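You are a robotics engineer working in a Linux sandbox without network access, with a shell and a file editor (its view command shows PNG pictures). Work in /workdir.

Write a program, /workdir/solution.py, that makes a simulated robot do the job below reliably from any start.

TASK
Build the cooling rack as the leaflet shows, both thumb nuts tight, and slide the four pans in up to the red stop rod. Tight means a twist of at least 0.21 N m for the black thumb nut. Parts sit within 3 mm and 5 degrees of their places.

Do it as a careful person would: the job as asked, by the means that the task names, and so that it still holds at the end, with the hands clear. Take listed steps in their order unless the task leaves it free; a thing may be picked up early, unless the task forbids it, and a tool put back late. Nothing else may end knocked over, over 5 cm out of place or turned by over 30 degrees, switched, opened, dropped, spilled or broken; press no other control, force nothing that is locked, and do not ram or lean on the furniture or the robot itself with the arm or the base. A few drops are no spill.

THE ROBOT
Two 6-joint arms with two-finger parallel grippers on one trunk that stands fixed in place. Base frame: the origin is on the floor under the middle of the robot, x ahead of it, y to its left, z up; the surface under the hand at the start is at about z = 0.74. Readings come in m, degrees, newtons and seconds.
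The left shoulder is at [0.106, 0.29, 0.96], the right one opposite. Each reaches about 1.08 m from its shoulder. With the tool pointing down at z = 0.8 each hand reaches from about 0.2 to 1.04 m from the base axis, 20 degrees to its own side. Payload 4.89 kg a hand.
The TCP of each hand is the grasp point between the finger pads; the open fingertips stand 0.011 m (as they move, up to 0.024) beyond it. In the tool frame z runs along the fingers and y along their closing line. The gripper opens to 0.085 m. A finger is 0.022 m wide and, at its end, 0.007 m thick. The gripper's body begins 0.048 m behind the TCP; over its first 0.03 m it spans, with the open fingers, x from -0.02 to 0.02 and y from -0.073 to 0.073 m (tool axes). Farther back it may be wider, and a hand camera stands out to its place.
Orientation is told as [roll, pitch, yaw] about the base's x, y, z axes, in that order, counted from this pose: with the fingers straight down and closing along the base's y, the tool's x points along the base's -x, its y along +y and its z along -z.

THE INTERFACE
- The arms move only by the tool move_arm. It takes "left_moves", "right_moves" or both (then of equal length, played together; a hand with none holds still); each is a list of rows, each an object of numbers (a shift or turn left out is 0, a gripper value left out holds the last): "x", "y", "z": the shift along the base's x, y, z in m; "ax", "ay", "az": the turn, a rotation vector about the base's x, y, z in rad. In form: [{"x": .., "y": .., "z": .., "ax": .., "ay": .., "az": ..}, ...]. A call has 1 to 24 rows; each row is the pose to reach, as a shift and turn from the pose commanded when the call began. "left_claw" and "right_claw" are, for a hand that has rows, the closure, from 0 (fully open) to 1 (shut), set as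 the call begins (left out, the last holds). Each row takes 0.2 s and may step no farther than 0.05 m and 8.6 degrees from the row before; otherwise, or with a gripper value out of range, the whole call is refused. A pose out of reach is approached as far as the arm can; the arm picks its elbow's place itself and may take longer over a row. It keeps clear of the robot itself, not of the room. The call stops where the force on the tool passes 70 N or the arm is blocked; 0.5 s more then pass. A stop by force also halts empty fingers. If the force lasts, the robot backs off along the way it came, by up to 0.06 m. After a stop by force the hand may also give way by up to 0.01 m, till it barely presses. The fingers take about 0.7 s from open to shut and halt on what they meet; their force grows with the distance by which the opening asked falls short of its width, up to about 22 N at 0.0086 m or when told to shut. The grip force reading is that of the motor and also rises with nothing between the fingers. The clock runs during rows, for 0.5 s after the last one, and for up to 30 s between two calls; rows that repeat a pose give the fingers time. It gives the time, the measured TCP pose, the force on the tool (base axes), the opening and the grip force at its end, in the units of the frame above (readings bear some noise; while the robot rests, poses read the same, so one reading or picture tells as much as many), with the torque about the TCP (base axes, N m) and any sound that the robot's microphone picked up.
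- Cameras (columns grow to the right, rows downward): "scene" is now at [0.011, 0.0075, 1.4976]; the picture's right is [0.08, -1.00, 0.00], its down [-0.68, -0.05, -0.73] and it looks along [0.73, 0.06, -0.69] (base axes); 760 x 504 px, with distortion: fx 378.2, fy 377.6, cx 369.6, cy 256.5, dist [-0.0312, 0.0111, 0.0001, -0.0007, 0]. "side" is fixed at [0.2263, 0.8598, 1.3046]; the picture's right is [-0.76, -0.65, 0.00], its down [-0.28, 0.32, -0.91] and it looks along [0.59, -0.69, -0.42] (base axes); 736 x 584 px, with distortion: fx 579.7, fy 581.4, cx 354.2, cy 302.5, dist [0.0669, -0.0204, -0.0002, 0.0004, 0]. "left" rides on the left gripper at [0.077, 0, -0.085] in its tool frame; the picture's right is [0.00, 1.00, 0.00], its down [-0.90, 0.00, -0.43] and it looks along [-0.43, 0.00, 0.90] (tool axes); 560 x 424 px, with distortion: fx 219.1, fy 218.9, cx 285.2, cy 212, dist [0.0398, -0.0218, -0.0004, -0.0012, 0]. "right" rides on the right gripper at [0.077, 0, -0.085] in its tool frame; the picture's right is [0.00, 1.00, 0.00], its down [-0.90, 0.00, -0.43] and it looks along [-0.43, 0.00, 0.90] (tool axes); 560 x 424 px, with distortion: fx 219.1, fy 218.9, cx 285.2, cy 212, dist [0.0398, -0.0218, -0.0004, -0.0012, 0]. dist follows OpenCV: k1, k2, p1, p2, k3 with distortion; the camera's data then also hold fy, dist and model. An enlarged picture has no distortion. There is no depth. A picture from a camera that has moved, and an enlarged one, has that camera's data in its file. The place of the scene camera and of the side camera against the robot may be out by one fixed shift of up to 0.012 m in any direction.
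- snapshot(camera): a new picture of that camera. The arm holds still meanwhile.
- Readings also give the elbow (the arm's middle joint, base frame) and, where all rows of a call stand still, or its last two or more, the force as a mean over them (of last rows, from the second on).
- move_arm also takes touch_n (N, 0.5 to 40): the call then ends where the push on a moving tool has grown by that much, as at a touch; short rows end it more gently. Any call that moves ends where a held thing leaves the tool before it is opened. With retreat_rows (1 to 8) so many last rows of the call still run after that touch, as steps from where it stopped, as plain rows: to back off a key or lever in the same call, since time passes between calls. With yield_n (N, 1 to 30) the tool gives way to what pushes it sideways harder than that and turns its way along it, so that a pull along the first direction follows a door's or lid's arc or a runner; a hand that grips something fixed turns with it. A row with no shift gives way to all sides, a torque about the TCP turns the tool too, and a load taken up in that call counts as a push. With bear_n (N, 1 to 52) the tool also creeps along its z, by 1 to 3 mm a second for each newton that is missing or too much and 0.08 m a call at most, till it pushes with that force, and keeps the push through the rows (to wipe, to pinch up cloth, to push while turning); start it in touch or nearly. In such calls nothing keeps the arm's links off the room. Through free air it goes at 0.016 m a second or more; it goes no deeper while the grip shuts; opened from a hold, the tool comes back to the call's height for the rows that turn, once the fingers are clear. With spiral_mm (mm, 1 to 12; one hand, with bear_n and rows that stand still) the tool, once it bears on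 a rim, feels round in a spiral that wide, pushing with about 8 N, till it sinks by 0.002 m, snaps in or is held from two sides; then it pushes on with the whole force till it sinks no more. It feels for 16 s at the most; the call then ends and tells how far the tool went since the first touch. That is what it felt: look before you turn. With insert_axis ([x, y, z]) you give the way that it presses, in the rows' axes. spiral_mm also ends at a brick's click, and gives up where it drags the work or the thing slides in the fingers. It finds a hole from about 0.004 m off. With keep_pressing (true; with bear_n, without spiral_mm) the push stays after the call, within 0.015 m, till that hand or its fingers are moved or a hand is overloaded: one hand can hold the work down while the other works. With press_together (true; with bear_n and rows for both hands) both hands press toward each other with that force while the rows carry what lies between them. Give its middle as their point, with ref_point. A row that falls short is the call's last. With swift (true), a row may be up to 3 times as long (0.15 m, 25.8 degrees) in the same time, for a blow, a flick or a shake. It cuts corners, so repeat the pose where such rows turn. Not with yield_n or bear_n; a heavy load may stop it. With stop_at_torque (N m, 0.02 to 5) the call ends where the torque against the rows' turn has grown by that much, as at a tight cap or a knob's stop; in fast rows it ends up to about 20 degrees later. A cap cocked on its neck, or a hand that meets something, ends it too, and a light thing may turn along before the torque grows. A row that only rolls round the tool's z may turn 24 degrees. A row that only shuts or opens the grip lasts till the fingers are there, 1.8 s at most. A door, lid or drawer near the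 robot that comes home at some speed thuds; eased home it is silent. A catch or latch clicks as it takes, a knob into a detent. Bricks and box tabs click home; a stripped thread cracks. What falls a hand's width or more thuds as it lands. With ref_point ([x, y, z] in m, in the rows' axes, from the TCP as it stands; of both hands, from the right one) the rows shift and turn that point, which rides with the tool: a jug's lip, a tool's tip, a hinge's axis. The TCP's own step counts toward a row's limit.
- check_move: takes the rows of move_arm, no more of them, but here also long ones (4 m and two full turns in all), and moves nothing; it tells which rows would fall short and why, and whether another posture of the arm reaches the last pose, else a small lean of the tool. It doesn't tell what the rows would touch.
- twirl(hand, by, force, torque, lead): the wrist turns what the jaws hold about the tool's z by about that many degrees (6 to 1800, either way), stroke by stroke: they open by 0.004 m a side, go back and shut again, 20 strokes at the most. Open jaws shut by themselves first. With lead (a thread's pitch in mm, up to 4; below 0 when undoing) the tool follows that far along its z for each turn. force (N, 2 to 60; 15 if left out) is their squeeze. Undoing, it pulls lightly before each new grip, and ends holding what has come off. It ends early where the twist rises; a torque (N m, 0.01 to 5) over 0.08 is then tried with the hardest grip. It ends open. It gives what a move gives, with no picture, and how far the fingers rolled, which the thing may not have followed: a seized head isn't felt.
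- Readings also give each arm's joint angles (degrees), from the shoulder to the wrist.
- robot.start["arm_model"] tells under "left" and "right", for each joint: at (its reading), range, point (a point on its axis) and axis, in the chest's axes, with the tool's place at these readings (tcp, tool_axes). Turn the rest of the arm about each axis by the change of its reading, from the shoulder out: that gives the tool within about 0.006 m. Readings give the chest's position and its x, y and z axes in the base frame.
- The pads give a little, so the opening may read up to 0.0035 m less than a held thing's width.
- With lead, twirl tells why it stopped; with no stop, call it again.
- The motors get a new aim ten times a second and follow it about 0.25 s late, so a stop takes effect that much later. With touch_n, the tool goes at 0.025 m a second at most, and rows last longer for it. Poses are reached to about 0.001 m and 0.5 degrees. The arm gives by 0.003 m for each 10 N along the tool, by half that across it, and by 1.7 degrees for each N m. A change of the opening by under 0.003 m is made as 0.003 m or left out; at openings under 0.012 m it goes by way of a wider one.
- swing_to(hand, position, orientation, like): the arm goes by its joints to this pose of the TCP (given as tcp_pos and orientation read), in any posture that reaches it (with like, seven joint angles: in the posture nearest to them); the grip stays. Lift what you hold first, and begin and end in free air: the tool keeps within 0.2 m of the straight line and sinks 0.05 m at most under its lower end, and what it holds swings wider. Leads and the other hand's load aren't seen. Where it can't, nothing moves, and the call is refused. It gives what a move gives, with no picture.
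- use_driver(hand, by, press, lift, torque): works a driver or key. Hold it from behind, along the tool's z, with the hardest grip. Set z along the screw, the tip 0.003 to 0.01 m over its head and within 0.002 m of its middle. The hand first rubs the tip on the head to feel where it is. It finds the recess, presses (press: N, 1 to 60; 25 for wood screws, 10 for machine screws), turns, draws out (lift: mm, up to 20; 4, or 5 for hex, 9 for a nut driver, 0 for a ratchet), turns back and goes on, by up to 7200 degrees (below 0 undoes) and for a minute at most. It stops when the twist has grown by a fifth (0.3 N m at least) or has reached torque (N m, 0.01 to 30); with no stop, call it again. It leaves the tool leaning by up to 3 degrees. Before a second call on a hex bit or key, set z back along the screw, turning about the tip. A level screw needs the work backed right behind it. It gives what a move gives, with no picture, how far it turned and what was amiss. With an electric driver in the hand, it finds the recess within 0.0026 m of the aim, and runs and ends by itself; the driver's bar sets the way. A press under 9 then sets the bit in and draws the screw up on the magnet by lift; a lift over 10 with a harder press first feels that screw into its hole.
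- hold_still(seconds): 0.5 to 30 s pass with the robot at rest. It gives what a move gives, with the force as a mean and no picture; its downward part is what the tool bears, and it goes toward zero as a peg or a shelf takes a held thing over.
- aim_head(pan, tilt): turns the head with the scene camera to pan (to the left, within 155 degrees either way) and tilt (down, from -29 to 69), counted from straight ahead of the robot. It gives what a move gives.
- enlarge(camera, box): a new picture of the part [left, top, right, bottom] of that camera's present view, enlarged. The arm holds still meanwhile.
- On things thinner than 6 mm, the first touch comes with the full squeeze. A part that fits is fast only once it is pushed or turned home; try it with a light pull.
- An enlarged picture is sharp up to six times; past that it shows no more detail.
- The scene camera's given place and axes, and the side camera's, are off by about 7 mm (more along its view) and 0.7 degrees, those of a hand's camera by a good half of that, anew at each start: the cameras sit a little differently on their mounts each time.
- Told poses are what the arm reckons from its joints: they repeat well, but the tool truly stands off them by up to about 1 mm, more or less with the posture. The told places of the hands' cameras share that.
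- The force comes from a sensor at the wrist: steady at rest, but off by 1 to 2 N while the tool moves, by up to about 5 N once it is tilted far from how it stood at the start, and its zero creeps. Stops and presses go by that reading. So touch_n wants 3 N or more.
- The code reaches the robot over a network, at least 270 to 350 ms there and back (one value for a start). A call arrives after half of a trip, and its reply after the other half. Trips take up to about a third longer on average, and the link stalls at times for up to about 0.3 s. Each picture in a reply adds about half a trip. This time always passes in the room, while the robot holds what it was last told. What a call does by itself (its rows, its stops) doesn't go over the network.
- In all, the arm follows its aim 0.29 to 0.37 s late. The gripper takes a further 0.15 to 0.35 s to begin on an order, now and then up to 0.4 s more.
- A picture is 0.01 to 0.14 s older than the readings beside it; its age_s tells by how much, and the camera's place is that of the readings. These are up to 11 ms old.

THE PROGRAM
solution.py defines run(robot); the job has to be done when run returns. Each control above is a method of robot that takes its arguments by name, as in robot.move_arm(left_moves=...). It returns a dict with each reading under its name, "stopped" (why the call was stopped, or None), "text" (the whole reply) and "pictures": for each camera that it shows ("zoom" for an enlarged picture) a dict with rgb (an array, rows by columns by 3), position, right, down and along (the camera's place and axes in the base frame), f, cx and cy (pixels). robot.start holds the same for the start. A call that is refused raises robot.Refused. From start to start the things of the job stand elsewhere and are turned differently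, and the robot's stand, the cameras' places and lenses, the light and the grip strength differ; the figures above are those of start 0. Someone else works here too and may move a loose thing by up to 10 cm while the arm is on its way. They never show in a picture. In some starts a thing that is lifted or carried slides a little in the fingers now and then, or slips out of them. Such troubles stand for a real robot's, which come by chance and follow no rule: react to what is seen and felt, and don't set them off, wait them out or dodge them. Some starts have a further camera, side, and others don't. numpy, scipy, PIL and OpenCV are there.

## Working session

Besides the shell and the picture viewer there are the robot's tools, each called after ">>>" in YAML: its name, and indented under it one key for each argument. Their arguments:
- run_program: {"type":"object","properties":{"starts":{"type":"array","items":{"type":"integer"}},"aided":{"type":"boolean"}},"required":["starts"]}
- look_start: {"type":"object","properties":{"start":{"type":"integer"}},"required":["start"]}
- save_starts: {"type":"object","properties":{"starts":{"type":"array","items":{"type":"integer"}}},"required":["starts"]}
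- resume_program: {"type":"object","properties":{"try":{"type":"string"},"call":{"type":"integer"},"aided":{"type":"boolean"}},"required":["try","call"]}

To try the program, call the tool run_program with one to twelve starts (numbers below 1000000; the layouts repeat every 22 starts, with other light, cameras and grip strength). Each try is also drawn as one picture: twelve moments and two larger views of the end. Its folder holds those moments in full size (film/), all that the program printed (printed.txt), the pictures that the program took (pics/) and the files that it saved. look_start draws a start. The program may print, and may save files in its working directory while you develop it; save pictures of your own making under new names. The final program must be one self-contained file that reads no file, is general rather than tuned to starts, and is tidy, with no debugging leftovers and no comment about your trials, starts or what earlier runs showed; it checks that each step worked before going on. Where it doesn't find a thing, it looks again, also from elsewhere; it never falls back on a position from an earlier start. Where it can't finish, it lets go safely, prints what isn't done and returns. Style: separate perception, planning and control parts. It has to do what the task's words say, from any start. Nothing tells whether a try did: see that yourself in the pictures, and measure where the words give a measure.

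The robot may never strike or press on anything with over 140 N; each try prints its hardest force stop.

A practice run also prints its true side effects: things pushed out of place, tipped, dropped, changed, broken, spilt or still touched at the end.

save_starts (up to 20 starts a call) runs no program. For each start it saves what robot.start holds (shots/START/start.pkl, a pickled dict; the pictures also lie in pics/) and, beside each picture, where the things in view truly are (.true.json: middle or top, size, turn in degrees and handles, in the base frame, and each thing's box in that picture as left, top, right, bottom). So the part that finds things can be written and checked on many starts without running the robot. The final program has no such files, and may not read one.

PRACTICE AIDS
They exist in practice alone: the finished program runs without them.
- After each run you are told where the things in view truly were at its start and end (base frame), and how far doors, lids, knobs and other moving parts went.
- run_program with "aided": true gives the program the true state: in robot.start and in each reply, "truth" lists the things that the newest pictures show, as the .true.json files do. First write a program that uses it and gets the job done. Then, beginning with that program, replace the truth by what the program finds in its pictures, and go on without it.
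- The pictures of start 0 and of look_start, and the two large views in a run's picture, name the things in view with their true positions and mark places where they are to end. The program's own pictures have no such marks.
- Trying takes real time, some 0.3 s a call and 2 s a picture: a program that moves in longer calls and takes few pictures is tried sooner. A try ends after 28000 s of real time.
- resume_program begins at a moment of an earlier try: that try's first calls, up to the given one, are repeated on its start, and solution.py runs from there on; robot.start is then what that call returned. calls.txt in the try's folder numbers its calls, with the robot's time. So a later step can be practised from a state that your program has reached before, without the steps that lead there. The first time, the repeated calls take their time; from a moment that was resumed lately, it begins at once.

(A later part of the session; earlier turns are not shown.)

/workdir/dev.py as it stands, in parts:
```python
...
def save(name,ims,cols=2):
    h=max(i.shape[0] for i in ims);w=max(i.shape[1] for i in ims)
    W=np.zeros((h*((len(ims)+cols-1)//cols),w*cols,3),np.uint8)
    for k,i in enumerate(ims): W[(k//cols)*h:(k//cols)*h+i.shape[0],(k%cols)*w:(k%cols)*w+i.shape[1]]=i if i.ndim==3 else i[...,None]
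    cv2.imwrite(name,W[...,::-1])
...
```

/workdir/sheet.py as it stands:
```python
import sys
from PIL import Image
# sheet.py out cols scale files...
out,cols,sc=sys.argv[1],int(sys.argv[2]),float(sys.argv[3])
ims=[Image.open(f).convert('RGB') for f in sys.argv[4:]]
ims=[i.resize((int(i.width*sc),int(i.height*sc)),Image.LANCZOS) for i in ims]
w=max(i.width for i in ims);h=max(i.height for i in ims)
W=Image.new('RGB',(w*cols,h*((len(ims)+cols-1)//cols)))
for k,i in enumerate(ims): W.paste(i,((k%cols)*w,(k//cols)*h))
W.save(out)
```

```bash
cd /workdir && cat src/03_fitting.py; cat exp/base.py
```

```text
# ======================================================================================
# Perception, part 1: fitting a model's edges to pictures
# ======================================================================================

def camera_pose(picture):
    axes = np.column_stack([picture["right"], picture["down"], picture["along"]])
    return make_pose(Rotation.from_matrix(axes).as_matrix(), picture["position"])


class View:
    """A picture without distortion, with the told pose of its camera and the mounts' corrections."""

    def __init__(self, camera, picture, mounts, screens=()):
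        self.camera, self.mounts, self.screens = camera, mounts, list(screens)
        self.told = camera_pose(picture)
        self.focal = np.array([picture["f"], picture.get("fy", picture["f"])], float)
        self.centre = np.array([picture["cx"], picture["cy"]], float)
        self.rgb = np.ascontiguousarray(picture["rgb"])
        if picture.get("dist") is not None:
            matrix = np.array([[self.focal[0], 0, self.centre[0]], [0, self.focal[1], self.centre[1]], [0, 0, 1]])
            self.rgb = cv2.undistort(self.rgb, matrix, np.asarray(picture["dist"], float))
        self.size = np.array(self.rgb.shape[1::-1])

    @property
    def pose(self):
        return self.told @ self.mounts[self.camera]

    def project(self, points):
        local = apply(inverse(self.pose), points)
        return self.centre + self.focal * local[..., :2] / np.maximum(local[..., 2:], 1e-4)

    def shows(self, pixels, border=3):
        return np.all((pixels >= border) & (pixels <= self.size - 1 - border), axis=-1)

    def colours(self, pixels):
        """The colours at a two-dimensional array of pixel places."""
        return cv2.remap(self.rgb.astype(np.float32), pixels.astype(np.float32), None, cv2.INTER_LINEAR,
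                         borderMode=cv2.BORDER_REPLICATE)

    def on_level(self, pixels, z):
        """Where the rays through the pixels meet the height z."""
        flat = (np.asarray(pixels, float) - self.centre) / self.focal
        rays = np.concatenate([flat, np.ones_like(flat[..., :1])], axis=-1) @ self.pose[:3, :3].T
        return place(self.pose) + rays * (z - self.pose[2, 3]) / rays[..., 2:]


def lever(pivot, origin):
    """Turns a small step about the pivot into the same motion, told as a step about the origin."""
    matrix = np.eye(6)
    matrix[:3, 3:] = np.cross(np.eye(3), np.asarray(origin) - pivot).T
    return matrix


def freedom(pose, shifts, turns, about=None):
    """Columns of likely steps of a pose: shifts and turns along the axes of `about` (or its own)."""
    about = pose if about is None else about
    axes = np.kron(np.eye(2), about[:3, :3])
    return lever(place(about), place(pose)) @ axes @ np.diag([*shifts, *np.radians(turns)])


class EdgeScan:
    """How strongly a view changes across each visible edge of a shape, up to `reach` to either side."""

    def __init__(self, view, shape, pose, reach, screens=()):
        eye = place(view.pose)
        points, tangents = shape.edges(apply(inverse(pose), eye))
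        points, tangents = apply(pose, points), tangents @ pose[:3, :3].T
        seen = view.shows(view.project(points))
        seen &= np.abs(np.sum(unit(points - eye) * tangents, axis=1)) < 0.97
        for screen, screen_pose in [(shape, pose), *screens, *view.screens]:
            seen[seen] = ~screen.hides(screen_pose, eye, points[seen])
        self.view, self.points, self.count = view, points[seen], int(seen.sum())
        if self.count:
            self._scan(tangents[seen], place(pose), reach)

    def _scan(self, tangents, origin, reach):
        view, points = self.view, self.points
        self.pixels = view.project(points)
        along = unit(view.project(points + 1e-4 * tangents) - self.pixels)
        self.across = along[:, ::-1] * (1, -1)
        pull = np.column_stack([np.sum((view.project(points + 1e-5 * axis) - self.pixels) * self.across, axis=1)
                                for axis in (X, Y, Z)]) / 1e-5
        self.slopes = np.hstack([pull, np.cross(points - origin, pull)])
        self.scale = float(np.median(np.linalg.norm(pull, axis=1)))
        self.half = int(np.clip(reach * self.scale, 4, 150)) + 2
        offsets = np.arange(-self.half, self.half + 1)
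        line = self.pixels[:, None] + offsets[None, :, None] * self.across[:, None]
        stride = float(np.clip(0.0006 * self.scale, 0.7, 1.5))
        profile = np.mean([view.colours(line + k * stride * along[:, None]) for k in range(-2, 3)], axis=0)
        change = np.linalg.norm(ndimage.gaussian_filter1d(profile, 1.0, axis=1, order=1, mode="nearest"), axis=2)
        self.change = change
        self.strength = change ** 2 / (change ** 2 + (1.5 + 0.02 * profile.mean(axis=2)) ** 2)

    def support(self, steps, blur):
        """For each trial step of the pose, the mean edge strength found under the shape's edges."""
        width = max(0.7, blur * self.scale)
        table = ndimage.maximum_filter1d(self.strength, 2 * int(width / 2) + 1, axis=1)
        table = ndimage.gaussian_filter1d(table, width, axis=1, mode="nearest")
        table[:, [0, -1]] = table.mean()
        rows = np.arange(0, self.count, 1 + self.count // 400)
        columns = np.clip(np.rint(steps @ self.slopes[rows].T).astype(int) + self.half, 0, 2 * self.half)
        return table[rows, columns].mean(axis=1)

    def nearest(self, window):
        """For each edge, the offset in pixels of the picture's edge next to it, and that edge's strength."""
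        change, rows = self.change, np.arange(self.count)
        peaks = (change[:, 1:-1] >= change[:, :-2]) & (change[:, 1:-1] > change[:, 2:])
        closeness = np.exp(-0.5 * (np.arange(1 - self.half, self.half) / max(1.5, window * self.scale)) ** 2)
        best = np.argmax(peaks * closeness * self.strength[:, 1:-1] * change[:, 1:-1] ** 0.3, axis=1)
        before, peak, after = (change[rows, best + k] for k in range(3))
        fraction = np.clip(0.5 * (after - before) / np.maximum(2 * peak - before - after, 1e-6), -0.5, 0.5)
        return best + 1 + fraction - self.half, self.strength[rows, best + 1] * peaks[rows, best]

    def equations(self, window):
        """Normal equations for the step that lays the shape's edges on the picture's."""
        offsets, strength = self.nearest(window)
        weights = strength ** 2 / (1 + (offsets / max(0.8, 0.5 * window * self.scale)) ** 2) ** 2
        weights *= min(1.0, 150 / self.count)
        return (self.slopes.T * weights) @ self.slopes, (self.slopes.T * weights) @ offsets

    def matched(self):
        """How many of the edges have an edge of the picture right on them."""
        offsets, strength = self.nearest(0.0006)
        return int(np.sum((np.abs(offsets) < max(1.0, 0.0006 * self.scale)) & (strength > 0.4)))


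class Fit:
    """A measured pose, the share of the model's edges that bear it out, and how many were in view."""

    def __init__(self, pose, share=0.0, count=0):
        self.pose, self.share, self.count = pose, share, count


def scan_views(views, shape, poses, reach, screens):
    scans = [(k, EdgeScan(view, shape, pose, reach, screens)) for k, (view, pose) in enumerate(zip(views, poses))]
    return [(k, scan) for k, scan in scans if scan.count >= 8]


def search_pose(views, shape, pose, spread, screens=()):
    """The best pose within the spread, by a narrowing random search."""
    moves = spread[:3].T[:, None] + np.cross(spread[3:].T[:, None], shape.points @ pose[:3, :3].T)
    extent = float(np.sqrt(np.sum(moves ** 2, axis=(0, 2)).max()))
    scans = [scan for _, scan in scan_views(views, shape, [pose] * len(views), 2.5 * extent, screens)]
    if not scans:
        return pose
    random = np.random.default_rng(0)
    trials, blur = random.normal(size=(1500, 6)), extent / 4
    sizes = np.sqrt(np.mean(np.sum(moves ** 2, axis=2), axis=1))
    while True:
        score = np.mean([scan.support(trials @ spread.T, blur) for scan in scans], axis=0)
        best = trials[np.argsort(0.002 * np.sum(trials ** 2, axis=1) - score)[:60]]
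        if blur < 0.0004:
            return nudged(pose, spread @ best[0])
        trials = np.vstack([best, np.repeat(best, 15, axis=0)
                            + random.normal(size=(900, 6)) * np.minimum(0.5, blur / (sizes + 1e-9))])
        blur *= 0.7


def settle_pose(views, shape, pose, guess, spread, screens=(), mount_doubt=None):
    """Least-squares fit of a pose near `guess`. Each view may be slightly off by itself.

    With mount_doubt (metres, degrees) the mount of the views' camera is corrected as well.
    """
    camera, mounts = views[0].camera, views[0].mounts
    first_mount = mounts[camera]
    doubt = np.repeat([mount_doubt[0], math.radians(mount_doubt[1])], 3) if mount_doubt else np.zeros(6)
    slack = [freedom(guess, [VIEW_SLACK[0]] * 3, [VIEW_SLACK[1]] * 3, view.pose) for view in views]
    state = np.zeros((2 + len(views), 6))
    state[0] = np.linalg.lstsq(spread, difference(guess, pose), rcond=None)[0]
    scans = []
    for window in (0.002, 0.0015, 0.001, 0.001, 0.0007, 0.0005, 0.0005):
        poses = [nudged(pose, slack[k] @ state[2 + k]) for k in range(len(views))]
        scans = scan_views(views, shape, poses, 2 * window, screens)
        matrix, vector = np.eye(state.size), -state.ravel()
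        for k, scan in scans:
            chain = np.zeros((6, len(state), 6))
            chain[:, 0], chain[:, 2 + k] = spread, slack[k]
            chain[:, 1] = -freedom(pose, doubt[:3], np.degrees(doubt[3:]), scan.view.pose)
            chain = chain.reshape(6, -1)
            stiffness, pull = scan.equations(window)
            matrix, vector = matrix + chain.T @ stiffness @ chain, vector + chain.T @ pull
        state += np.linalg.solve(matrix, vector).reshape(state.shape)
        pose = nudged(guess, spread @ state[0])
        mounts[camera] = first_mount @ nudged(np.eye(4), doubt * state[1])
    count = sum(scan.count for _, scan in scans)
    return Fit(pose, sum(scan.matched() for _, scan in scans) / max(count, 1), count)


def fit_pose(views, shape, guess, spread, screens=()):
    """Where a shape stands, given a guess and the spread of the guess's error."""
    pose = search_pose(views, shape, guess, spread, screens)
    pose = search_pose(views, shape, pose, spread / 4, screens)
    return settle_pose(views, shape, pose, guess, spread, screens)


VIEW_SLACK = (0.0003, 0.05)
import pickle, time, os
LOG=[]
def rpose(r,h):
    return make_pose(Rotation.from_euler('xyz',r[h+'_orientation'],degrees=True).as_matrix(),r[h+'_tcp_pos'])@TOOL_DOWN
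class Bot:
    def __init__(s,robot):
        s.robot=robot; s.r=robot.start; s.truth=robot.start.get('truth')
    def pose(s,h): return rpose(s.r,h)
    def note(s,r,h,tag=''):
        s.r=r
        extra=[l for l in r['text'].split('\n') if not l.startswith(('t:','left_','right_','left j','right j','chest','head'))]
        print(tag,h,'t',r['t'],r[h+'_tcp_pos'],r[h+'_orientation'],'F',r[h+'_force'],'M',r[h+'_moment'],'w',r[h+'_width'],r[h+'_finger_force'],'el',r[h+'_joint angles'][3],[e[:230] for e in extra])
        return r
    def go(s,h,goals,v=0.04,w=7.5,claw=None,hold=0,tag='',**kw):
        if not isinstance(goals,list): goals=[goals]
        cur=s.pose(h); path=[]; p=cur
        for g in goals: path+=between(p,g,v,w); p=g
        path+=[path[-1]]*hold
        while path:
            part,path=path[:24],path[24:]
            rows=[dict(zip(('x','y','z','ax','ay','az'),map(float,difference(cur,q)))) for q in part]
            a={h+'_moves':rows}
            if claw is not None: a[h+'_claw']=float(claw)
            r=s.robot.move_arm(**a,**kw); s.r=r; cur=part[-1]
            if r['stopped']: break
        e=difference(goals[-1],s.pose(h))
        return s.note(r,h,tag+' err %s %s'%(np.round(e[:3]*1000,1),np.round(np.degrees(e[3:]),1)))
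    def grip(s,h,width,n=1):
        r=s.robot.move_arm(**{h+'_moves':[{'x':0.0}]*n,h+'_claw':float(np.clip(1-width/0.085,0,1))})
        return s.note(r,h,'grip')
    def snap(s,cam,tag=''):
        r=s.robot.snapshot(camera=cam); p=r['pictures'][cam]; s.truth=r.get('truth')
        LOG.append(dict(tag=tag,cam=cam,pic=p,read={k:v for k,v in s.r.items() if k!='pictures'},truth=r.get('truth'))); return p
    def campose(s,cam):
        p=s.first[cam]
        T=make_pose(np.array([p['right'],p['down'],p['along']]).T,p['position'])
        if cam in('left','right'):
            a=math.radians(25.4)
            return s.pose(cam)@make_pose(np.array([[0,1,0],[-math.cos(a),0,-math.sin(a)],[-math.sin(a),0,math.cos(a)]]).T,(0.077,0,-0.085))
        return T
    def zoom(s,cam,c,rad,tag=''):
        p=s.first[cam]; q=apply(inverse(s.campose(cam)),c)
        u,v=p['cx']+p['f']*q[0]/q[2],p['cy']+p['f']*q[1]/q[2]; d=p['f']*rad/q[2]
        H,W=p['rgb'].shape[:2]
        box=[int(np.clip(u-d,0,W-20)),int(np.clip(v-d*0.75,0,H-20)),int(np.clip(u+d,20,W)),int(np.clip(v+d*0.75,20,H))]
        r=s.robot.enlarge(camera=cam,box=box); z=r['pictures']['zoom']; s.truth=r.get('truth')
        LOG.append(dict(tag=tag,cam=cam,pic=z,box=box,read={k:v for k,v in s.r.items() if k!='pictures'},truth=r.get('truth'))); return z
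    def things(s,name): return [t for t in s.truth if name in t['name']]
def look_pose(target,dist,heading,lean,roll):
    T=tool_pose(target,heading,lean,roll)
    return T@shift(-0.077+0.12*dist,0,0.085-dist)
def run(robot):
    b=Bot(robot); t0=time.time()
    b.first=robot.start['pictures']
    try: main(b)
    finally:
        pickle.dump(LOG,open('log.pkl','wb')); print('real',time.time()-t0)
np.set_printoptions(suppress=True,precision=2,linewidth=200)
def mm(d): return np.concatenate([d[:3]*1000,np.degrees(d[3:])])
MOUNTS={'scene':np.eye(4),'side':np.eye(4),'left':nudged(np.eye(4),np.r_[np.array([2.27,-6.1,1.57])/1000,np.radians([-.04,.1,.27])]),'right':nudged(np.eye(4),np.r_[np.array([3.79,-1.86,9.05])/1000,np.radians([.05,.5,-.31])])}
BASE=flat_pose(0.8702,0.0503,0.7593)
def view(b,cam,c,rad,tag=''): return View(cam,b.zoom(cam,c,rad,tag),MOUNTS)
def held(b,h,kind,H,cams,c,rad,sp=([.002,.001,.002],[1,1.5,1]),scr=()):
    P=b.pose(h)@H
    vs=[view(b,k,apply(P,c),rad,'held'+kind) for k in cams]
    sp=freedom(P,*sp,b.pose(h))
    for v in (vs if len(vs)>1 else [])+[None]:
        f=fit_pose([v] if v else vs,SHAPES[kind],P,sp,scr); print('held',kind,v and v.camera,mm(difference(P,f.pose)),round(f.share,2),f.count)
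    return inverse(b.pose(h))@f.pose
def seen(b,cam,kind,P,c,rad,sp=([.001,.001,.001],[.5,.5,.5]),scr=()):
    f=fit_pose([view(b,cam,apply(P,c),rad,'seen'+kind)],SHAPES[kind],P,freedom(P,*sp),scr); print('seen',kind,cam,mm(difference(P,f.pose)),round(f.share,2),f.count); return f.pose
def up(z,T): return shift(0,0,z)@T
```

```bash
cd /workdir && ls runs && ls runs/011_start0 runs/011_start0/pics && cat exp/e7.py && python3 - <<'E'
import pickle,glob
from PIL import Image
ims=[]
for s in range(22):
    d=glob.glob(f'runs/01[12]_start{s}')[0]
    L=pickle.load(open(d+'/log.pkl','rb'))
    for l in L:
        if l['tag']=='leaf':
            Image.fromarray(l['pic']['rgb']).save(f'pics/leaf{s:02d}.png')
        if l['tag']=='wide':
            Image.fromarray(l['pic']['rgb']).save(f'pics/wide{s:02d}.png')
    if s==0: print([(l['tag'],l['pic']['rgb'].shape) for l in L])
E
python3 sheet.py pics/leafs.png 6 0.4 pics/leaf??.png; python3 sheet.py pics/wides.png 4 0.6 pics/wide??.png
```

```text
003_start0
004_start0
005_start0
006_start0
007_start0
008_start0
009_start0
010_start0
011_start0
011_start1
011_start10
011_start2
011_start3
011_start4
011_start5
011_start6
011_start7
011_start8
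011_start9
012_start11
012_start12
012_start13
012_start14
012_start15
012_start16
012_start17
012_start18
012_start19
012_start20
012_start21
runs/011_start0:
calls.txt
film
film.png
log.pkl
pics
printed.txt
solution.py

runs/011_start0/pics:
000_left.json
000_left.png
000_right.json
000_right.png
000_scene.json
000_scene.png
000_side.json
000_side.png
002_scene.json
002_scene.png
003_zoom.json
003_zoom.png
004_zoom.json
004_zoom.png
005_zoom.json
005_zoom.png
006_zoom.json
006_zoom.png
007_zoom.json
007_zoom.png
def main(b):
    s=b.robot.start; n=16; a={}
    for h,y in(('left',.62),('right',-.62)):
        d=np.array([0.36,y,1.08])-s[h+'_tcp_pos']; a[h+'_moves']=[dict(zip('xyz',map(float,d*(i+1)/n))) for i in range(n)]
    b.r=b.robot.move_arm(**a)
    p=b.snap('scene','wide'); g=cv2.GaussianBlur(p['rgb'],(0,0),1).astype(float)+4
    def big(m):
        n,lab,st,c=cv2.connectedComponentsWithStats(m.astype(np.uint8)); k=1+np.argmax(st[1:,4]); return st[k],c[k],lab==k
    st,_,m=big((g[...,2]<0.62*g[...,1])&(g[...,1]>50)); x,y,w,h=map(int,st[:4])
    for box in([x,max(0,y-5),x+int(w*.56),y+h],[x+int(w*.44),max(0,y-5),x+w,y+h]):
        r=b.robot.enlarge(camera='scene',box=box); LOG.append(dict(tag='tile',cam='scene',pic=r['pictures']['zoom'],box=box,truth=r.get('truth')))
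    v=View('scene',p,MOUNTS)
    B=v.on_level(big((g[...,2]>1.5*g[...,0])&ndimage.binary_fill_holes(m)|((g[...,2]>2*g[...,0])&(np.abs(np.arange(760)-380)<120)))[1],0.76)
    b.zoom('scene',B,0.16,'base')
    b.zoom('scene',B+[-0.02,0.45,0.07],0.24,'holder')
    b.zoom('scene',B+[0.18,-0.33,0.11],0.25,'leaf')
[('wide', (504, 760, 3)), ('tile', (505, 760, 3)), ('tile', (505, 760, 3)), ('base', (505, 760, 3)), ('holder', (505, 760, 3)), ('leaf', (505, 760, 3))]
```

View /workdir/pics/leafs.png

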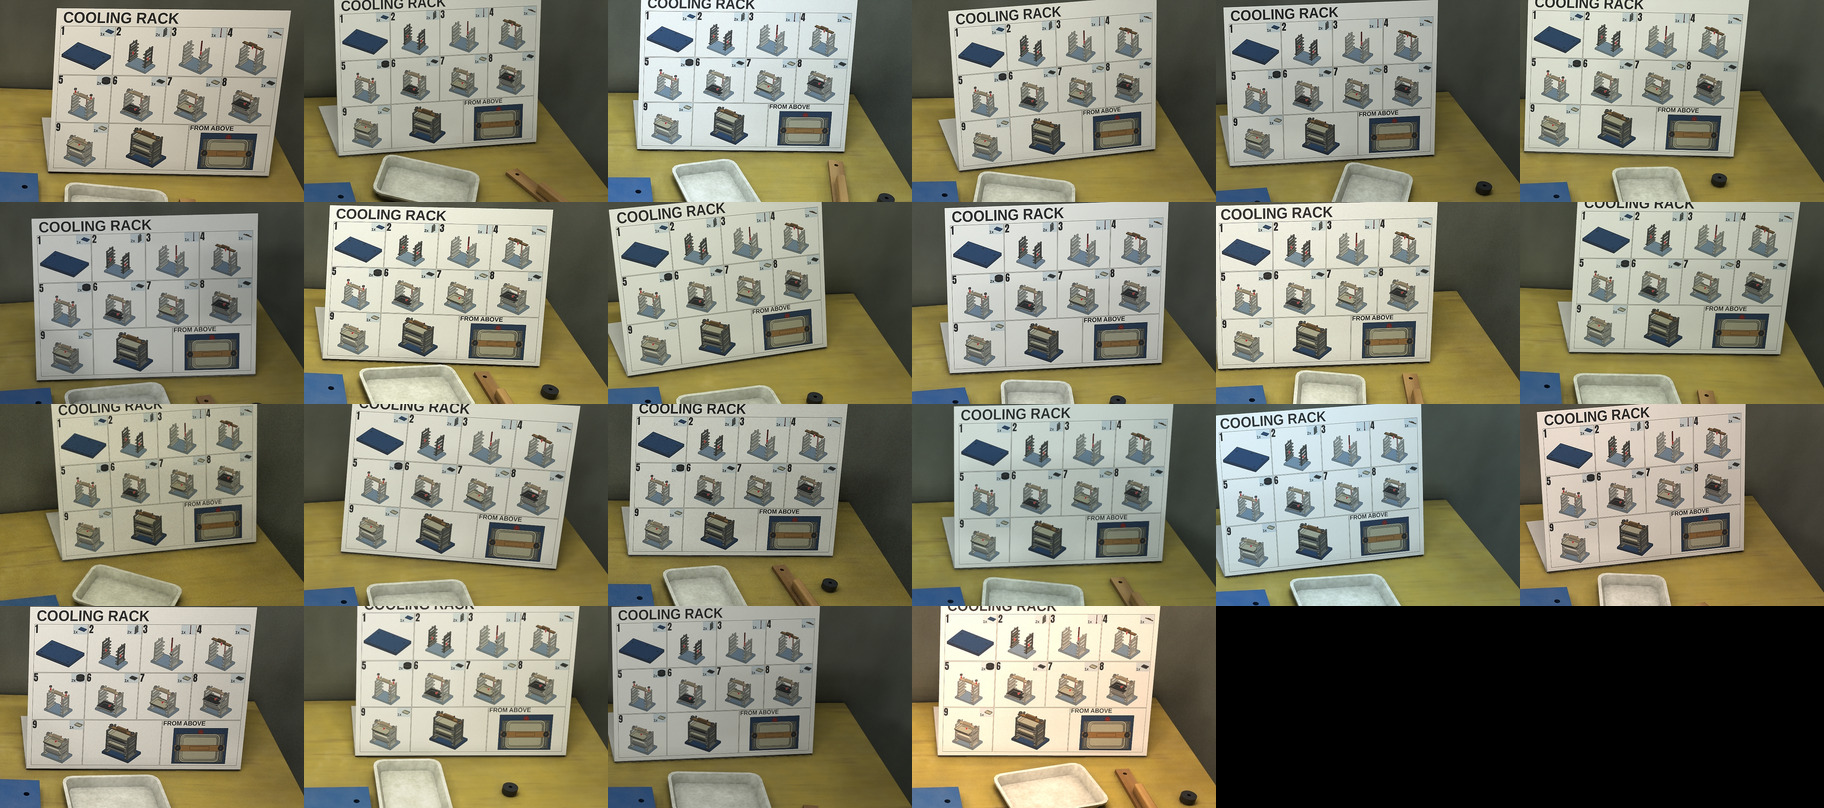

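View /workdir/pics/wides.png

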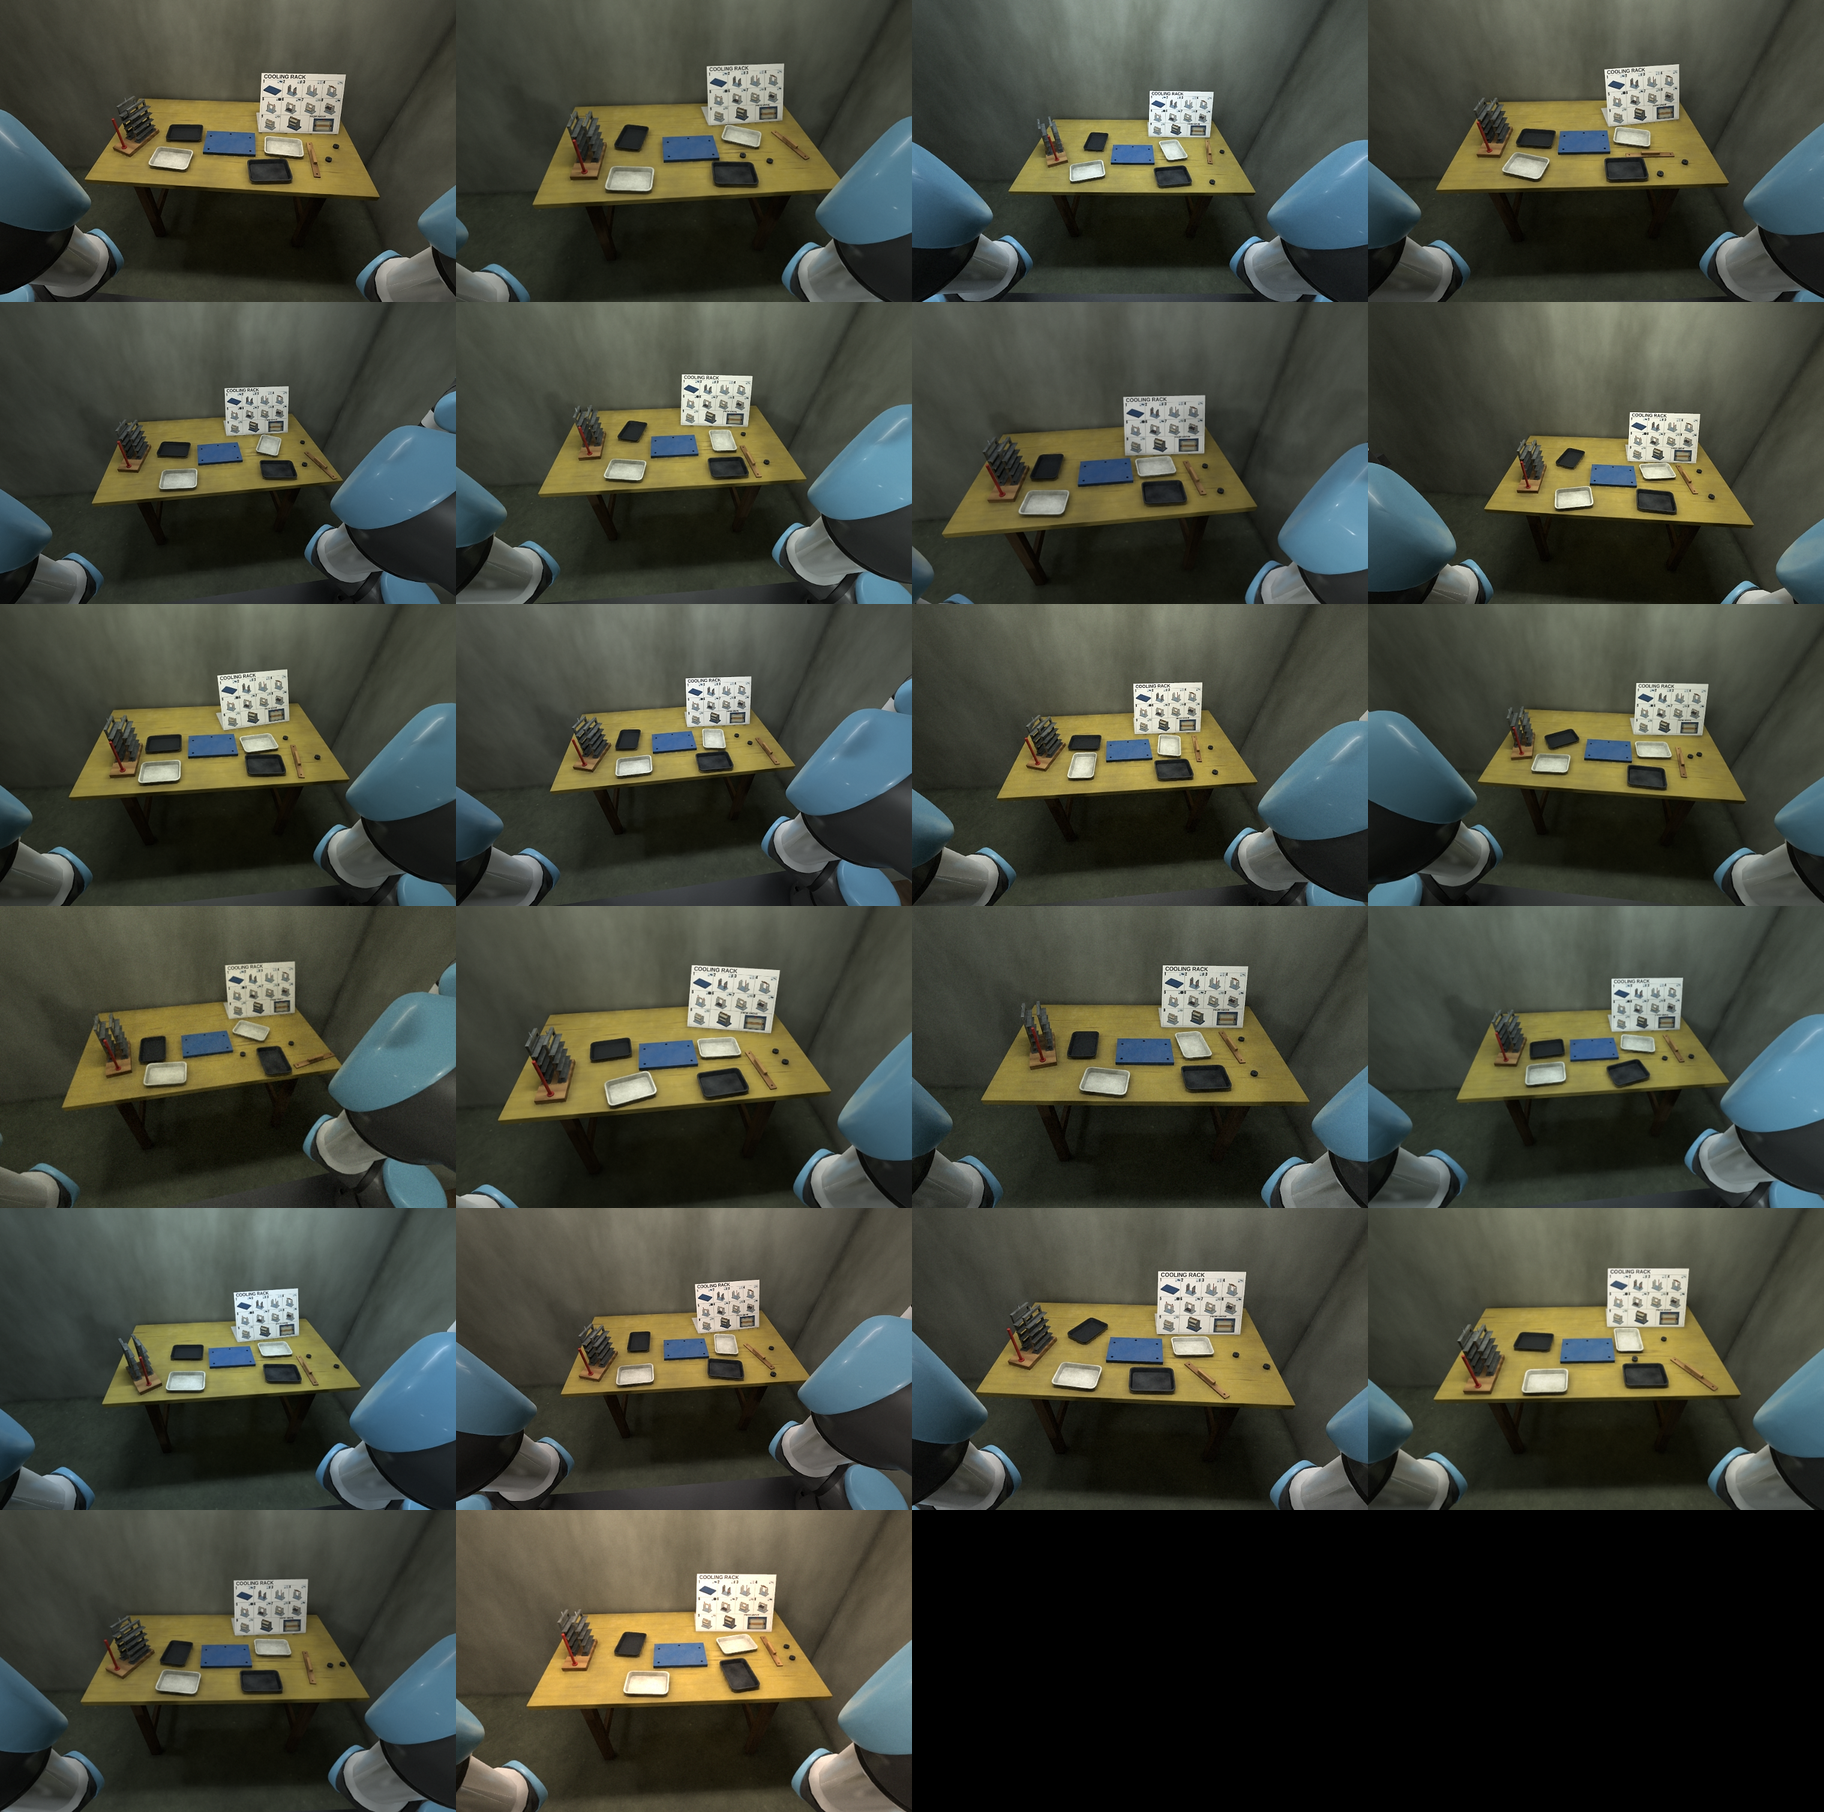

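```bash
cd /workdir && python3 - <<'E'
import pickle,glob,json
import numpy as np
for s in range(22):
    d=glob.glob(f'runs/01[12]_start{s}')[0]
    L=pickle.load(open(d+'/log.pkl','rb'))
    T=L[0]['truth']
    if s==0:
        for t in T: print(t)
    st=pickle.load(open(f'shots/{s}/start.pkl','rb'))
    print(s,' '.join('%s(%.2f,%.2f,%d)'%(t['name'].split()[-1][:3] if not t['name'][-1].isdigit() else t['name'].split()[-2][:3],*(t.get('middle') or t.get('top'))[:2],t.get('turn',t.get('yaw',0)) or 0) for t in T), st['chest position'], st['left_tcp_pos'], st['right_tcp_pos'], 'side' in st['pictures'])
print(st['arm_model'])
E
```

```text
{'name': 'side frame', 'centre': [0.91, 0.541, 0.857], 'size': [0.036, 0.13, 0.22], 'yaw': -113.0, 'tilt': 0, 'foot_top_z': [0.747, 0.967]}
{'name': 'side frame', 'centre': [0.886, 0.485, 0.857], 'size': [0.036, 0.13, 0.22], 'yaw': -113.0, 'tilt': 0, 'foot_top_z': [0.747, 0.967]}
{'name': 'red stop rod', 'centre': [0.788, 0.561, 0.838], 'size': [0.026, 0.026, 0.183], 'yaw': -23.0, 'tilt': 0, 'foot_top_z': [0.747, 0.93]}
{'name': 'wooden top bar', 'centre': [0.796, -0.344, 0.754], 'size': [0.232, 0.028, 0.028], 'yaw': -2.0, 'tilt': 0, 'foot_top_z': [0.74, 0.768]}
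{'name': 'black bun pan', 'centre': [0.697, -0.132, 0.75], 'size': [0.184, 0.13, 0.02], 'yaw': -84.0, 'tilt': 0, 'foot_top_z': [0.74, 0.76]}
{'name': 'silver bun pan', 'centre': [0.859, -0.212, 0.75], 'size': [0.184, 0.13, 0.02], 'yaw': -94.0, 'tilt': 0, 'foot_top_z': [0.74, 0.76]}
{'name': 'black bun pan', 'centre': [0.936, 0.291, 0.75], 'size': [0.184, 0.13, 0.02], 'yaw': -87.0, 'tilt': 0, 'foot_top_z': [0.74, 0.76]}
{'name': 'silver bun pan', 'centre': [0.74, 0.315, 0.75], 'size': [0.184, 0.13, 0.02], 'yaw': -95.0, 'tilt': 0, 'foot_top_z': [0.74, 0.76]}
{'name': 'black thumb nut', 'centre': [0.887, -0.474, 0.747], 'size': [0.028, 0.028, 0.014], 'yaw': 11.0, 'tilt': 0, 'foot_top_z': [0.74, 0.754]}
{'name': 'black thumb nut', 'centre': [0.791, -0.414, 0.747], 'size': [0.028, 0.028, 0.014], 'yaw': 110.0, 'tilt': 0, 'foot_top_z': [0.74, 0.754]}Traceback (most recent call last):
  File "<stdin>", line 10, in <module>
  File "<stdin>", line 10, in <genexpr>
TypeError: 'NoneType' object is not subscriptable
```

```bash
cd /workdir && ls exp; for f in exp/e3.py exp/e5.py exp/e6.py; do echo "## $f"; cat $f; done; ls runs/010_start0 runs/010_start0/pics runs/010_start0/film; cat runs/010_start0/printed.txt | cut -c1-330
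```

```text
base.py
e1.py
e2.py
e3.py
e4.py
e5.py
e6.py
e7.py
## exp/e3.py
def main(b):
    b.first=pickle.load(open('/workdir/shots/0/start.pkl','rb'))['pictures']
    T=b.pose('left')
    b.go('left',T,hold=4,bear_n=15,tag='press')
    b.grip('left',0.03)
    b.go('left',T@shift(0,0,-0.08))
    L=BASE@shift(-0.01,0.1,0); R=BASE@shift(-0.01,-0.1,0)@turn(Z,180)
    seen(b,'left','frame',L,(0,0,.1),.15)
    b.go('right',tool_pose((0.62,-0.25,1.05),90,30))
    F=flat_pose(.9126,.5469,.7612,-23.1)
    G=tool_pose((-0.035,0,0.177),0,30); G2=tool_pose((0.035,0,0.177),180,30)
    b.go('left',[up(0.1,T),up(0.1,F@G)]); b.go('left',F@G,v=0.015); b.grip('left',0)
    T=b.pose('left'); H=inverse(T)@F
    b.go('left',up(0.03,T),v=0.005)
    M=flat_pose(0.68,0.05,0.8,-90)
    b.go('left',[F@shift(0,-0.12,0.04)@inverse(H),flat_pose(0.7,0.3,0.8,-45)@inverse(H),M@inverse(H)],v=0.025)
    H=held(b,'left','frame',H,['left'],(0,0,.05),.12); M=b.pose('left')@H
    b.go('right',M@G2@shift(0,0,-0.06),claw=0.6)
    M=seen(b,'right','frame',M,(0,0,.1),.15)
    b.go('right',M@G2,v=0.012); b.grip('right',0); b.grip('left',0.035)
    H=inverse(b.pose('right'))@M
    b.go('left',[b.pose('left')@shift(0,0,-0.08),tool_pose((0.65,0.45,1.02),10,45)])
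    H=held(b,'right','frame',H,['right'],(0,0,.05),.12)
    b.go('right',[flat_pose(0.7,-0.05,0.8,180)@inverse(H),up(0.04,R)@inverse(H),up(0.025,R)@inverse(H)],v=0.025)
    H=held(b,'right','frame',H,['right'],(0,0,.05),.12)
    b.go('right',up(0.018,R)@inverse(H)); b.go('right',up(-0.003,R)@inverse(H),v=0.002,touch_n=6)
    print('seat',mm(difference(R,b.pose('right')@H)))
    T=b.pose('right'); b.grip('right',0.03); b.go('right',T@shift(0,0,-0.08))
    seen(b,'right','frame',R,(0,0,.1),.15)
    Bar=flat_pose(.7947,-.3433,.7397,-91.7); GB=tool_pose((0,-0.015,0.036),90,25)
    b.go('right',[tool_pose((0.72,-0.3,1.02),0,25),up(0.06,Bar@GB)],claw=0.55)
    Rod=flat_pose(.788,.561,.7612); GR=tool_pose((0,0,0.155),0,45)
    b.go('left',Rod@GR@shift(0,0,-0.07)); Rod=seen(b,'left','rod',Rod,(0,0,.08),.11,([.002,.002,.0005],[.5,.5,0]))
    b.go('left',Rod@GR,v=0.015); b.grip('left',0); T=b.pose('left'); H=inverse(T)@Rod
    b.go('left',up(0.03,T),v=0.005); S=BASE@shift(0.063,0,0)
    b.go('left',[flat_pose(0.7,0.3,0.8)@inverse(H),flat_pose(0.72,0.05,0.8)@inverse(H),up(0.04,S)@inverse(H),up(0.025,S)@inverse(H)],v=0.03)
    H=held(b,'left','rod',H,['left'],(0,0,.05),.09)
    b.go('left',up(0.018,S)@inverse(H)); b.go('left',up(-0.003,S)@inverse(H),v=0.002,touch_n=6)
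    print('seat',mm(difference(S,b.pose('left')@H)))
    T=b.pose('left'); b.grip('left',0.03); b.go('left',[T@shift(0,0,-0.08),tool_pose((0.75,0.1,1.08),0,45),look_pose((0.86,0.07,0.96),0.28,-25,60,0)])
    L=seen(b,'left','frame',L,(0,0,.15),.1); R=seen(b,'left','frame',R,(0,0,.15),.1)
    Bar=seen(b,'right','bar',Bar,(0,-0.02,0),.16)
    b.go('right',Bar@GB,v=0.015); b.grip('right',0); T=b.pose('right'); H=inverse(T)@Bar
    S=BASE@shift(-0.01,0,0.185)
    b.go('right',[up(0.26,T),up(0.05,S)@inverse(H),up(0.03,S)@inverse(H)],v=0.03)
    H=held(b,'right','bar',H,['right','left'],(0,-0.03,0),.16)
    b.go('right',up(0.023,S)@inverse(H)); b.go('right',up(-0.003,S)@inverse(H),v=0.002,touch_n=5)
    print('seat',mm(difference(S,b.pose('right')@H)))
    b.zoom('left',place(S),0.15)
## exp/e5.py
def main(b):
    b.first=pickle.load(open('/workdir/shots/0/start.pkl','rb'))['pictures']
    S=BASE@shift(-0.01,0.1,0.193)
    b.go('right',[tool_pose((0.62,-0.2,1.05)),tool_pose((0.75,-0.4,1.0))])
    b.go('left',[up(0.01,b.pose('left')),S@tool_pose((0,0,0.04),-60),S@tool_pose((0,0,0.0265),-60)],w=8.4)
    b.note(b.robot.hold_still(seconds=0.5),'left','open')
    b.grip('left',0); b.note(b.robot.hold_still(seconds=0.5),'left','shut')
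    for k in range(1,15):
        r=b.robot.move_arm(left_moves=[{'az':-math.radians(4)}]*2); b.r=r; print(k*4,r['left_orientation'][2],r['left_moment'],r['left_force'])
        if abs(r['left_moment'][2])>0.36: break
    for k in range(3): print(b.robot.hold_still(seconds=0.5)['left_moment'])
    b.grip('left',0.04)
    b.go('left',[up(0.05,b.pose('left')),tool_pose((0.65,0.3,1.05)),look_pose((0.86,-0.05,0.96),0.45,-55,80,0)])
    N=flat_pose(.886,-.4735,.7397); G=tool_pose((0,0,0.0055),0,15)@shift(0,0,-0.0235)
    b.go('right',up(0.07,N@G))
    N=seen(b,'right','nut',N,(0,0,.007),.03,([.001,.001,.0003],[0,0,0]))
    b.go('right',N@G,v=0.015); b.grip('right',0); T=b.pose('right'); H=inverse(T)@N
    S=BASE@shift(-0.01,-0.1,0.205)@turn(Z,25)
    b.go('right',[up(0.25,T),up(0.03,S)@inverse(H),up(0.012,S)@inverse(H)])
    H=held(b,'right','nut',H,['right'],(0,0,.01),.025,([.001,.001,.0003],[.3,.3,0]))
    b.go('right',up(0.003,S)@inverse(H))
    b.go('right',up(-0.008,S)@inverse(H),v=0.001,touch_n=3)
    print('seat',mm(difference(S,b.pose('right')@H)))
    G=inverse(H); z=-0.005; a=0; cur=b.pose('right')
    def arc(a0,a1,z0,z1,step,**kw):
        nonlocal cur
        n=math.ceil(abs(a1-a0)/step); P=[S@flat_pose(0,0,z0+(z1-z0)*(k+1)/n,a0+(a1-a0)*(k+1)/n)@G for k in range(n)]
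        r=b.robot.move_arm(right_moves=[dict(zip(('x','y','z','ax','ay','az'),map(float,difference(cur,q)))) for q in P],**kw); b.r=r
        cur=b.pose('right') if r['stopped'] else P[-1]
        print(a1,r['t'],mm(difference(P[-1],b.pose('right'))),r['right_force'],r['right_moment'],r['right_width'],r['right_joint angles'][3],r['stopped'],'reach' in r['text']); return r
    for k in range(22):
        z1=z-0.00125*(a+65)/360
        r=arc(a,-65,z,z1,8.3,stop_at_torque=0.15); z=z1
        if r['stopped']: break
        b.grip('right',0.038); a=65
        arc(-65,65,z,z,17,swift=True); b.robot.move_arm(right_moves=[{'x':0.0}],right_claw=1.0)
        if k in(0,6,12): b.zoom('left',place(S),0.04)
    b.zoom('left',place(S),0.04)
    for k in range(3): print(b.robot.hold_still(seconds=0.5)['right_moment'])
    b.grip('right',0.04); b.go('right',[up(0.05,b.pose('right')),tool_pose((0.65,-0.3,1.05))])
## exp/e6.py
def main(b):
    b.first=pickle.load(open('/workdir/shots/0/start.pkl','rb'))['pictures']
    S=BASE@shift(-0.01,0.1,0.193)
    b.go('left',[tool_pose((0.7,0.2,1.05),30),S@tool_pose((0,0,0.06),60),S@tool_pose((0,0,0.0265),60)],w=8.4)
    b.grip('left',0); b.note(b.robot.hold_still(seconds=0.5),'left','shut')
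    b.go('left',[S@tool_pose((0,0,0.0265),-30),S@tool_pose((0,0,0.026),-120)],w=8,stop_at_torque=0.1)
    def steps(h,step,n,lim):
        for k in range(1,n):
            T=b.pose(h); c=place(T@shift(0,0,0.0235)); d=difference(T,shift(*c)@turn(Z,-step)@shift(*-c)@T)
            r=b.robot.move_arm(**{h+'_moves':[dict(zip(('x','y','z','ax','ay','az'),map(float,d)))]*2}); b.r=r; print(k*step,r[h+'_orientation'][2],r[h+'_moment'],r[h+'_force'],r['text'].split('head pan')[1][20:])
            if abs(r[h+'_moment'][2])>lim: break
        for k in range(2): print(b.robot.hold_still(seconds=0.5)[h+'_moment'])
    steps('left',3,22,0.5)
    b.grip('left',0.04); b.go('left',[up(0.05,b.pose('left')),tool_pose((0.65,0.3,1.05)),look_pose((0.64,-0.125,0.78),0.36,-75,80,0)])
    P=flat_pose(.6962,-.1315,.7397,6)
    G=tool_pose((-0.0535,0,0.006),0,28,90)@shift(0,0,-0.0235)
    b.go('right',[tool_pose((0.6,-0.2,0.9),0,28,90),P@G@shift(0,0,-0.05)],claw=1-0.016/0.085)
    P=seen(b,'right','pan',P,(0,0,.01),.13)
    b.go('right',P@G,v=0.01); b.zoom('left',apply(P,(-0.04,0,0.02)),0.05)
    b.grip('right',0); T=b.pose('right'); H=inverse(T)@P; b.zoom('left',apply(P,(-0.04,0,0.02)),0.05)
    b.go('right',up(0.03,T),v=0.005);  b.zoom('left',apply(P,(-0.0,0,0.05)),0.09); b.snap('right')
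    H=held(b,'right','pan',H,['right','left'],(0,0,.01),.13,([.002,.002,.002],[5,1,1]))
runs/010_start0:
calls.txt
film
film.png
log.pkl
pics
printed.txt
solution.py

runs/010_start0/film:
00_370s.png
01_390s.png
02_413s.png
03_436s.png
04_460s.png
05_488s.png
06_514s.png
07_543s.png
08_576s.png
09_607s.png
10_639s.png
11_673s.png

runs/010_start0/pics:
298_zoom.json
298_zoom.png
300_zoom.json
300_zoom.png
302_zoom.json
302_zoom.png
304_zoom.json
304_zoom.png
305_right.json
305_right.png
306_zoom.json
306_zoom.png
307_zoom.json
307_zoom.png
 err [-0.7 -0.2  0.4] [-0.1  0.1 -0.2] left t 626.3 [0.8595, 0.1501, 0.9792] [0.0, 0.1, 59.8] F [-0.9, 0.7, 1.7] M [-0.13, -0.1, 0.01] w 0.04 0.1 el 35.4 []
grip left t 627.8 [0.8597, 0.1503, 0.9789] [-0.1, 0.1, 59.8] F [0.0, 0.5, 0.8] M [-0.07, -0.1, 0.03] w 0.0264 21.7 el 35.6 []
shut left t 629.1 [0.8597, 0.1502, 0.9789] [-0.1, 0.1, 59.8] F [-0.1, 0.2, 1.1] M [-0.03, -0.14, 0.02] w 0.0264 21.6 el 35.6 []
 err [-0.1  0.5  0.2] [-0.1  0.1 31.8] left t 634.2 [0.8601, 0.1508, 0.9785] [-0.1, -0.1, -88.2] F [-1.1, 1.0, 1.0] M [-0.09, -0.14, -0.13] w 0.026 21.5 el 35.2 ['stopped in row 22 (left hand): the torque grew by the amount asked; the commanded pose is now the measured one']
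3 -90.5 [0.0, -0.03, 0.18] [-0.1, 0.2, 1.4] 
6 -93.6 [-0.01, -0.11, 0.21] [-0.5, 0.5, 1.0] 
9 -96.5 [-0.04, -0.12, 0.2] [-0.9, 0.2, 1.0] 
12 -99.5 [-0.07, -0.15, 0.26] [-0.9, 0.5, 0.9] 
15 -102.5 [-0.06, -0.12, 0.29] [-0.7, 0.3, 1.3] 
18 -105.3 [-0.01, -0.12, 0.29] [-0.5, 0.2, 0.8] 
21 -108.5 [0.02, -0.14, 0.33] [-0.6, 0.3, 1.4] 
24 -111.2 [-0.07, -0.12, 0.37] [-0.5, 0.5, 0.6] 
27 -114.5 [-0.06, -0.09, 0.39] [-0.5, 0.4, 1.1] 
30 -117.0 [-0.12, -0.1, 0.51] [-0.5, 0.8, 0.8] 
[-0.09, -0.08, 0.27]
[-0.16, -0.05, 0.19]
grip left t 651.3 [0.8604, 0.1509, 0.9785] [-0.1, -0.1, -118.1] F [-0.5, 0.9, 1.1] M [-0.14, -0.08, 0.02] w 0.0405 0.0 el 35.1 []
 err [-0.3  0.1 -0.1] [-0.2 -0.   0. ] left t 660.0 [0.5711, 0.131, 0.8609] [-0.2, -80.2, -74.8] F [-2.5, 1.3, 0.1] M [0.02, 0.03, 0.26] w 0.0405 0.0 el 128.0 []
 err [-0.6  0.5 -0.1] [-0.2  0.2 -0. ] right t 664.1 [0.6081, -0.1402, 0.8105] [-27.8, 0.2, 96.0] F [-0.7, 0.3, -0.3] M [-0.03, -0.09, -0.02] w 0.0165 0.1 el 120.6 []
seen pan right [ 0.11  0.57  0.37 -0.13  0.16  0.47] 0.91 307
 err [ 0.2 -0.2  0.1] [-0.1 -0.3 -0.1] right t 666.6 [0.6325, -0.1383, 0.7671] [-28.1, 0.2, 96.4] F [-1.1, -0.1, -0.1] M [-0.01, -0.13, 0.02] w 0.0165 0.0 el 117.0 []
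grip right t 668.5 [0.6327, -0.1385, 0.7666] [-27.9, 0.2, 96.4] F [-1.2, 0.2, 0.0] M [-0.06, -0.02, -0.01] w 0.0035 18.9 el 116.9 []
 err [ 0.2 -0.2  0.9] [0. 0. 0.] right t 671.3 [0.6329, -0.1387, 0.7975] [-27.9, 0.2, 96.4] F [-0.9, 0.4, -2.1] M [-0.07, -0.04, -0.03] w 0.0035 18.6 el 117.0 []
held pan right [ 4.78  0.57  5.19  0.77 -5.35  0.22] 0.76 313
held pan left [ 3.29  0.89  3.96  0.78 -5.4   0.17] 0.88 213
held pan None [ 4.94  0.57  4.67  0.75 -5.42  0.23] 0.8 527
real 72.74141192436218
```

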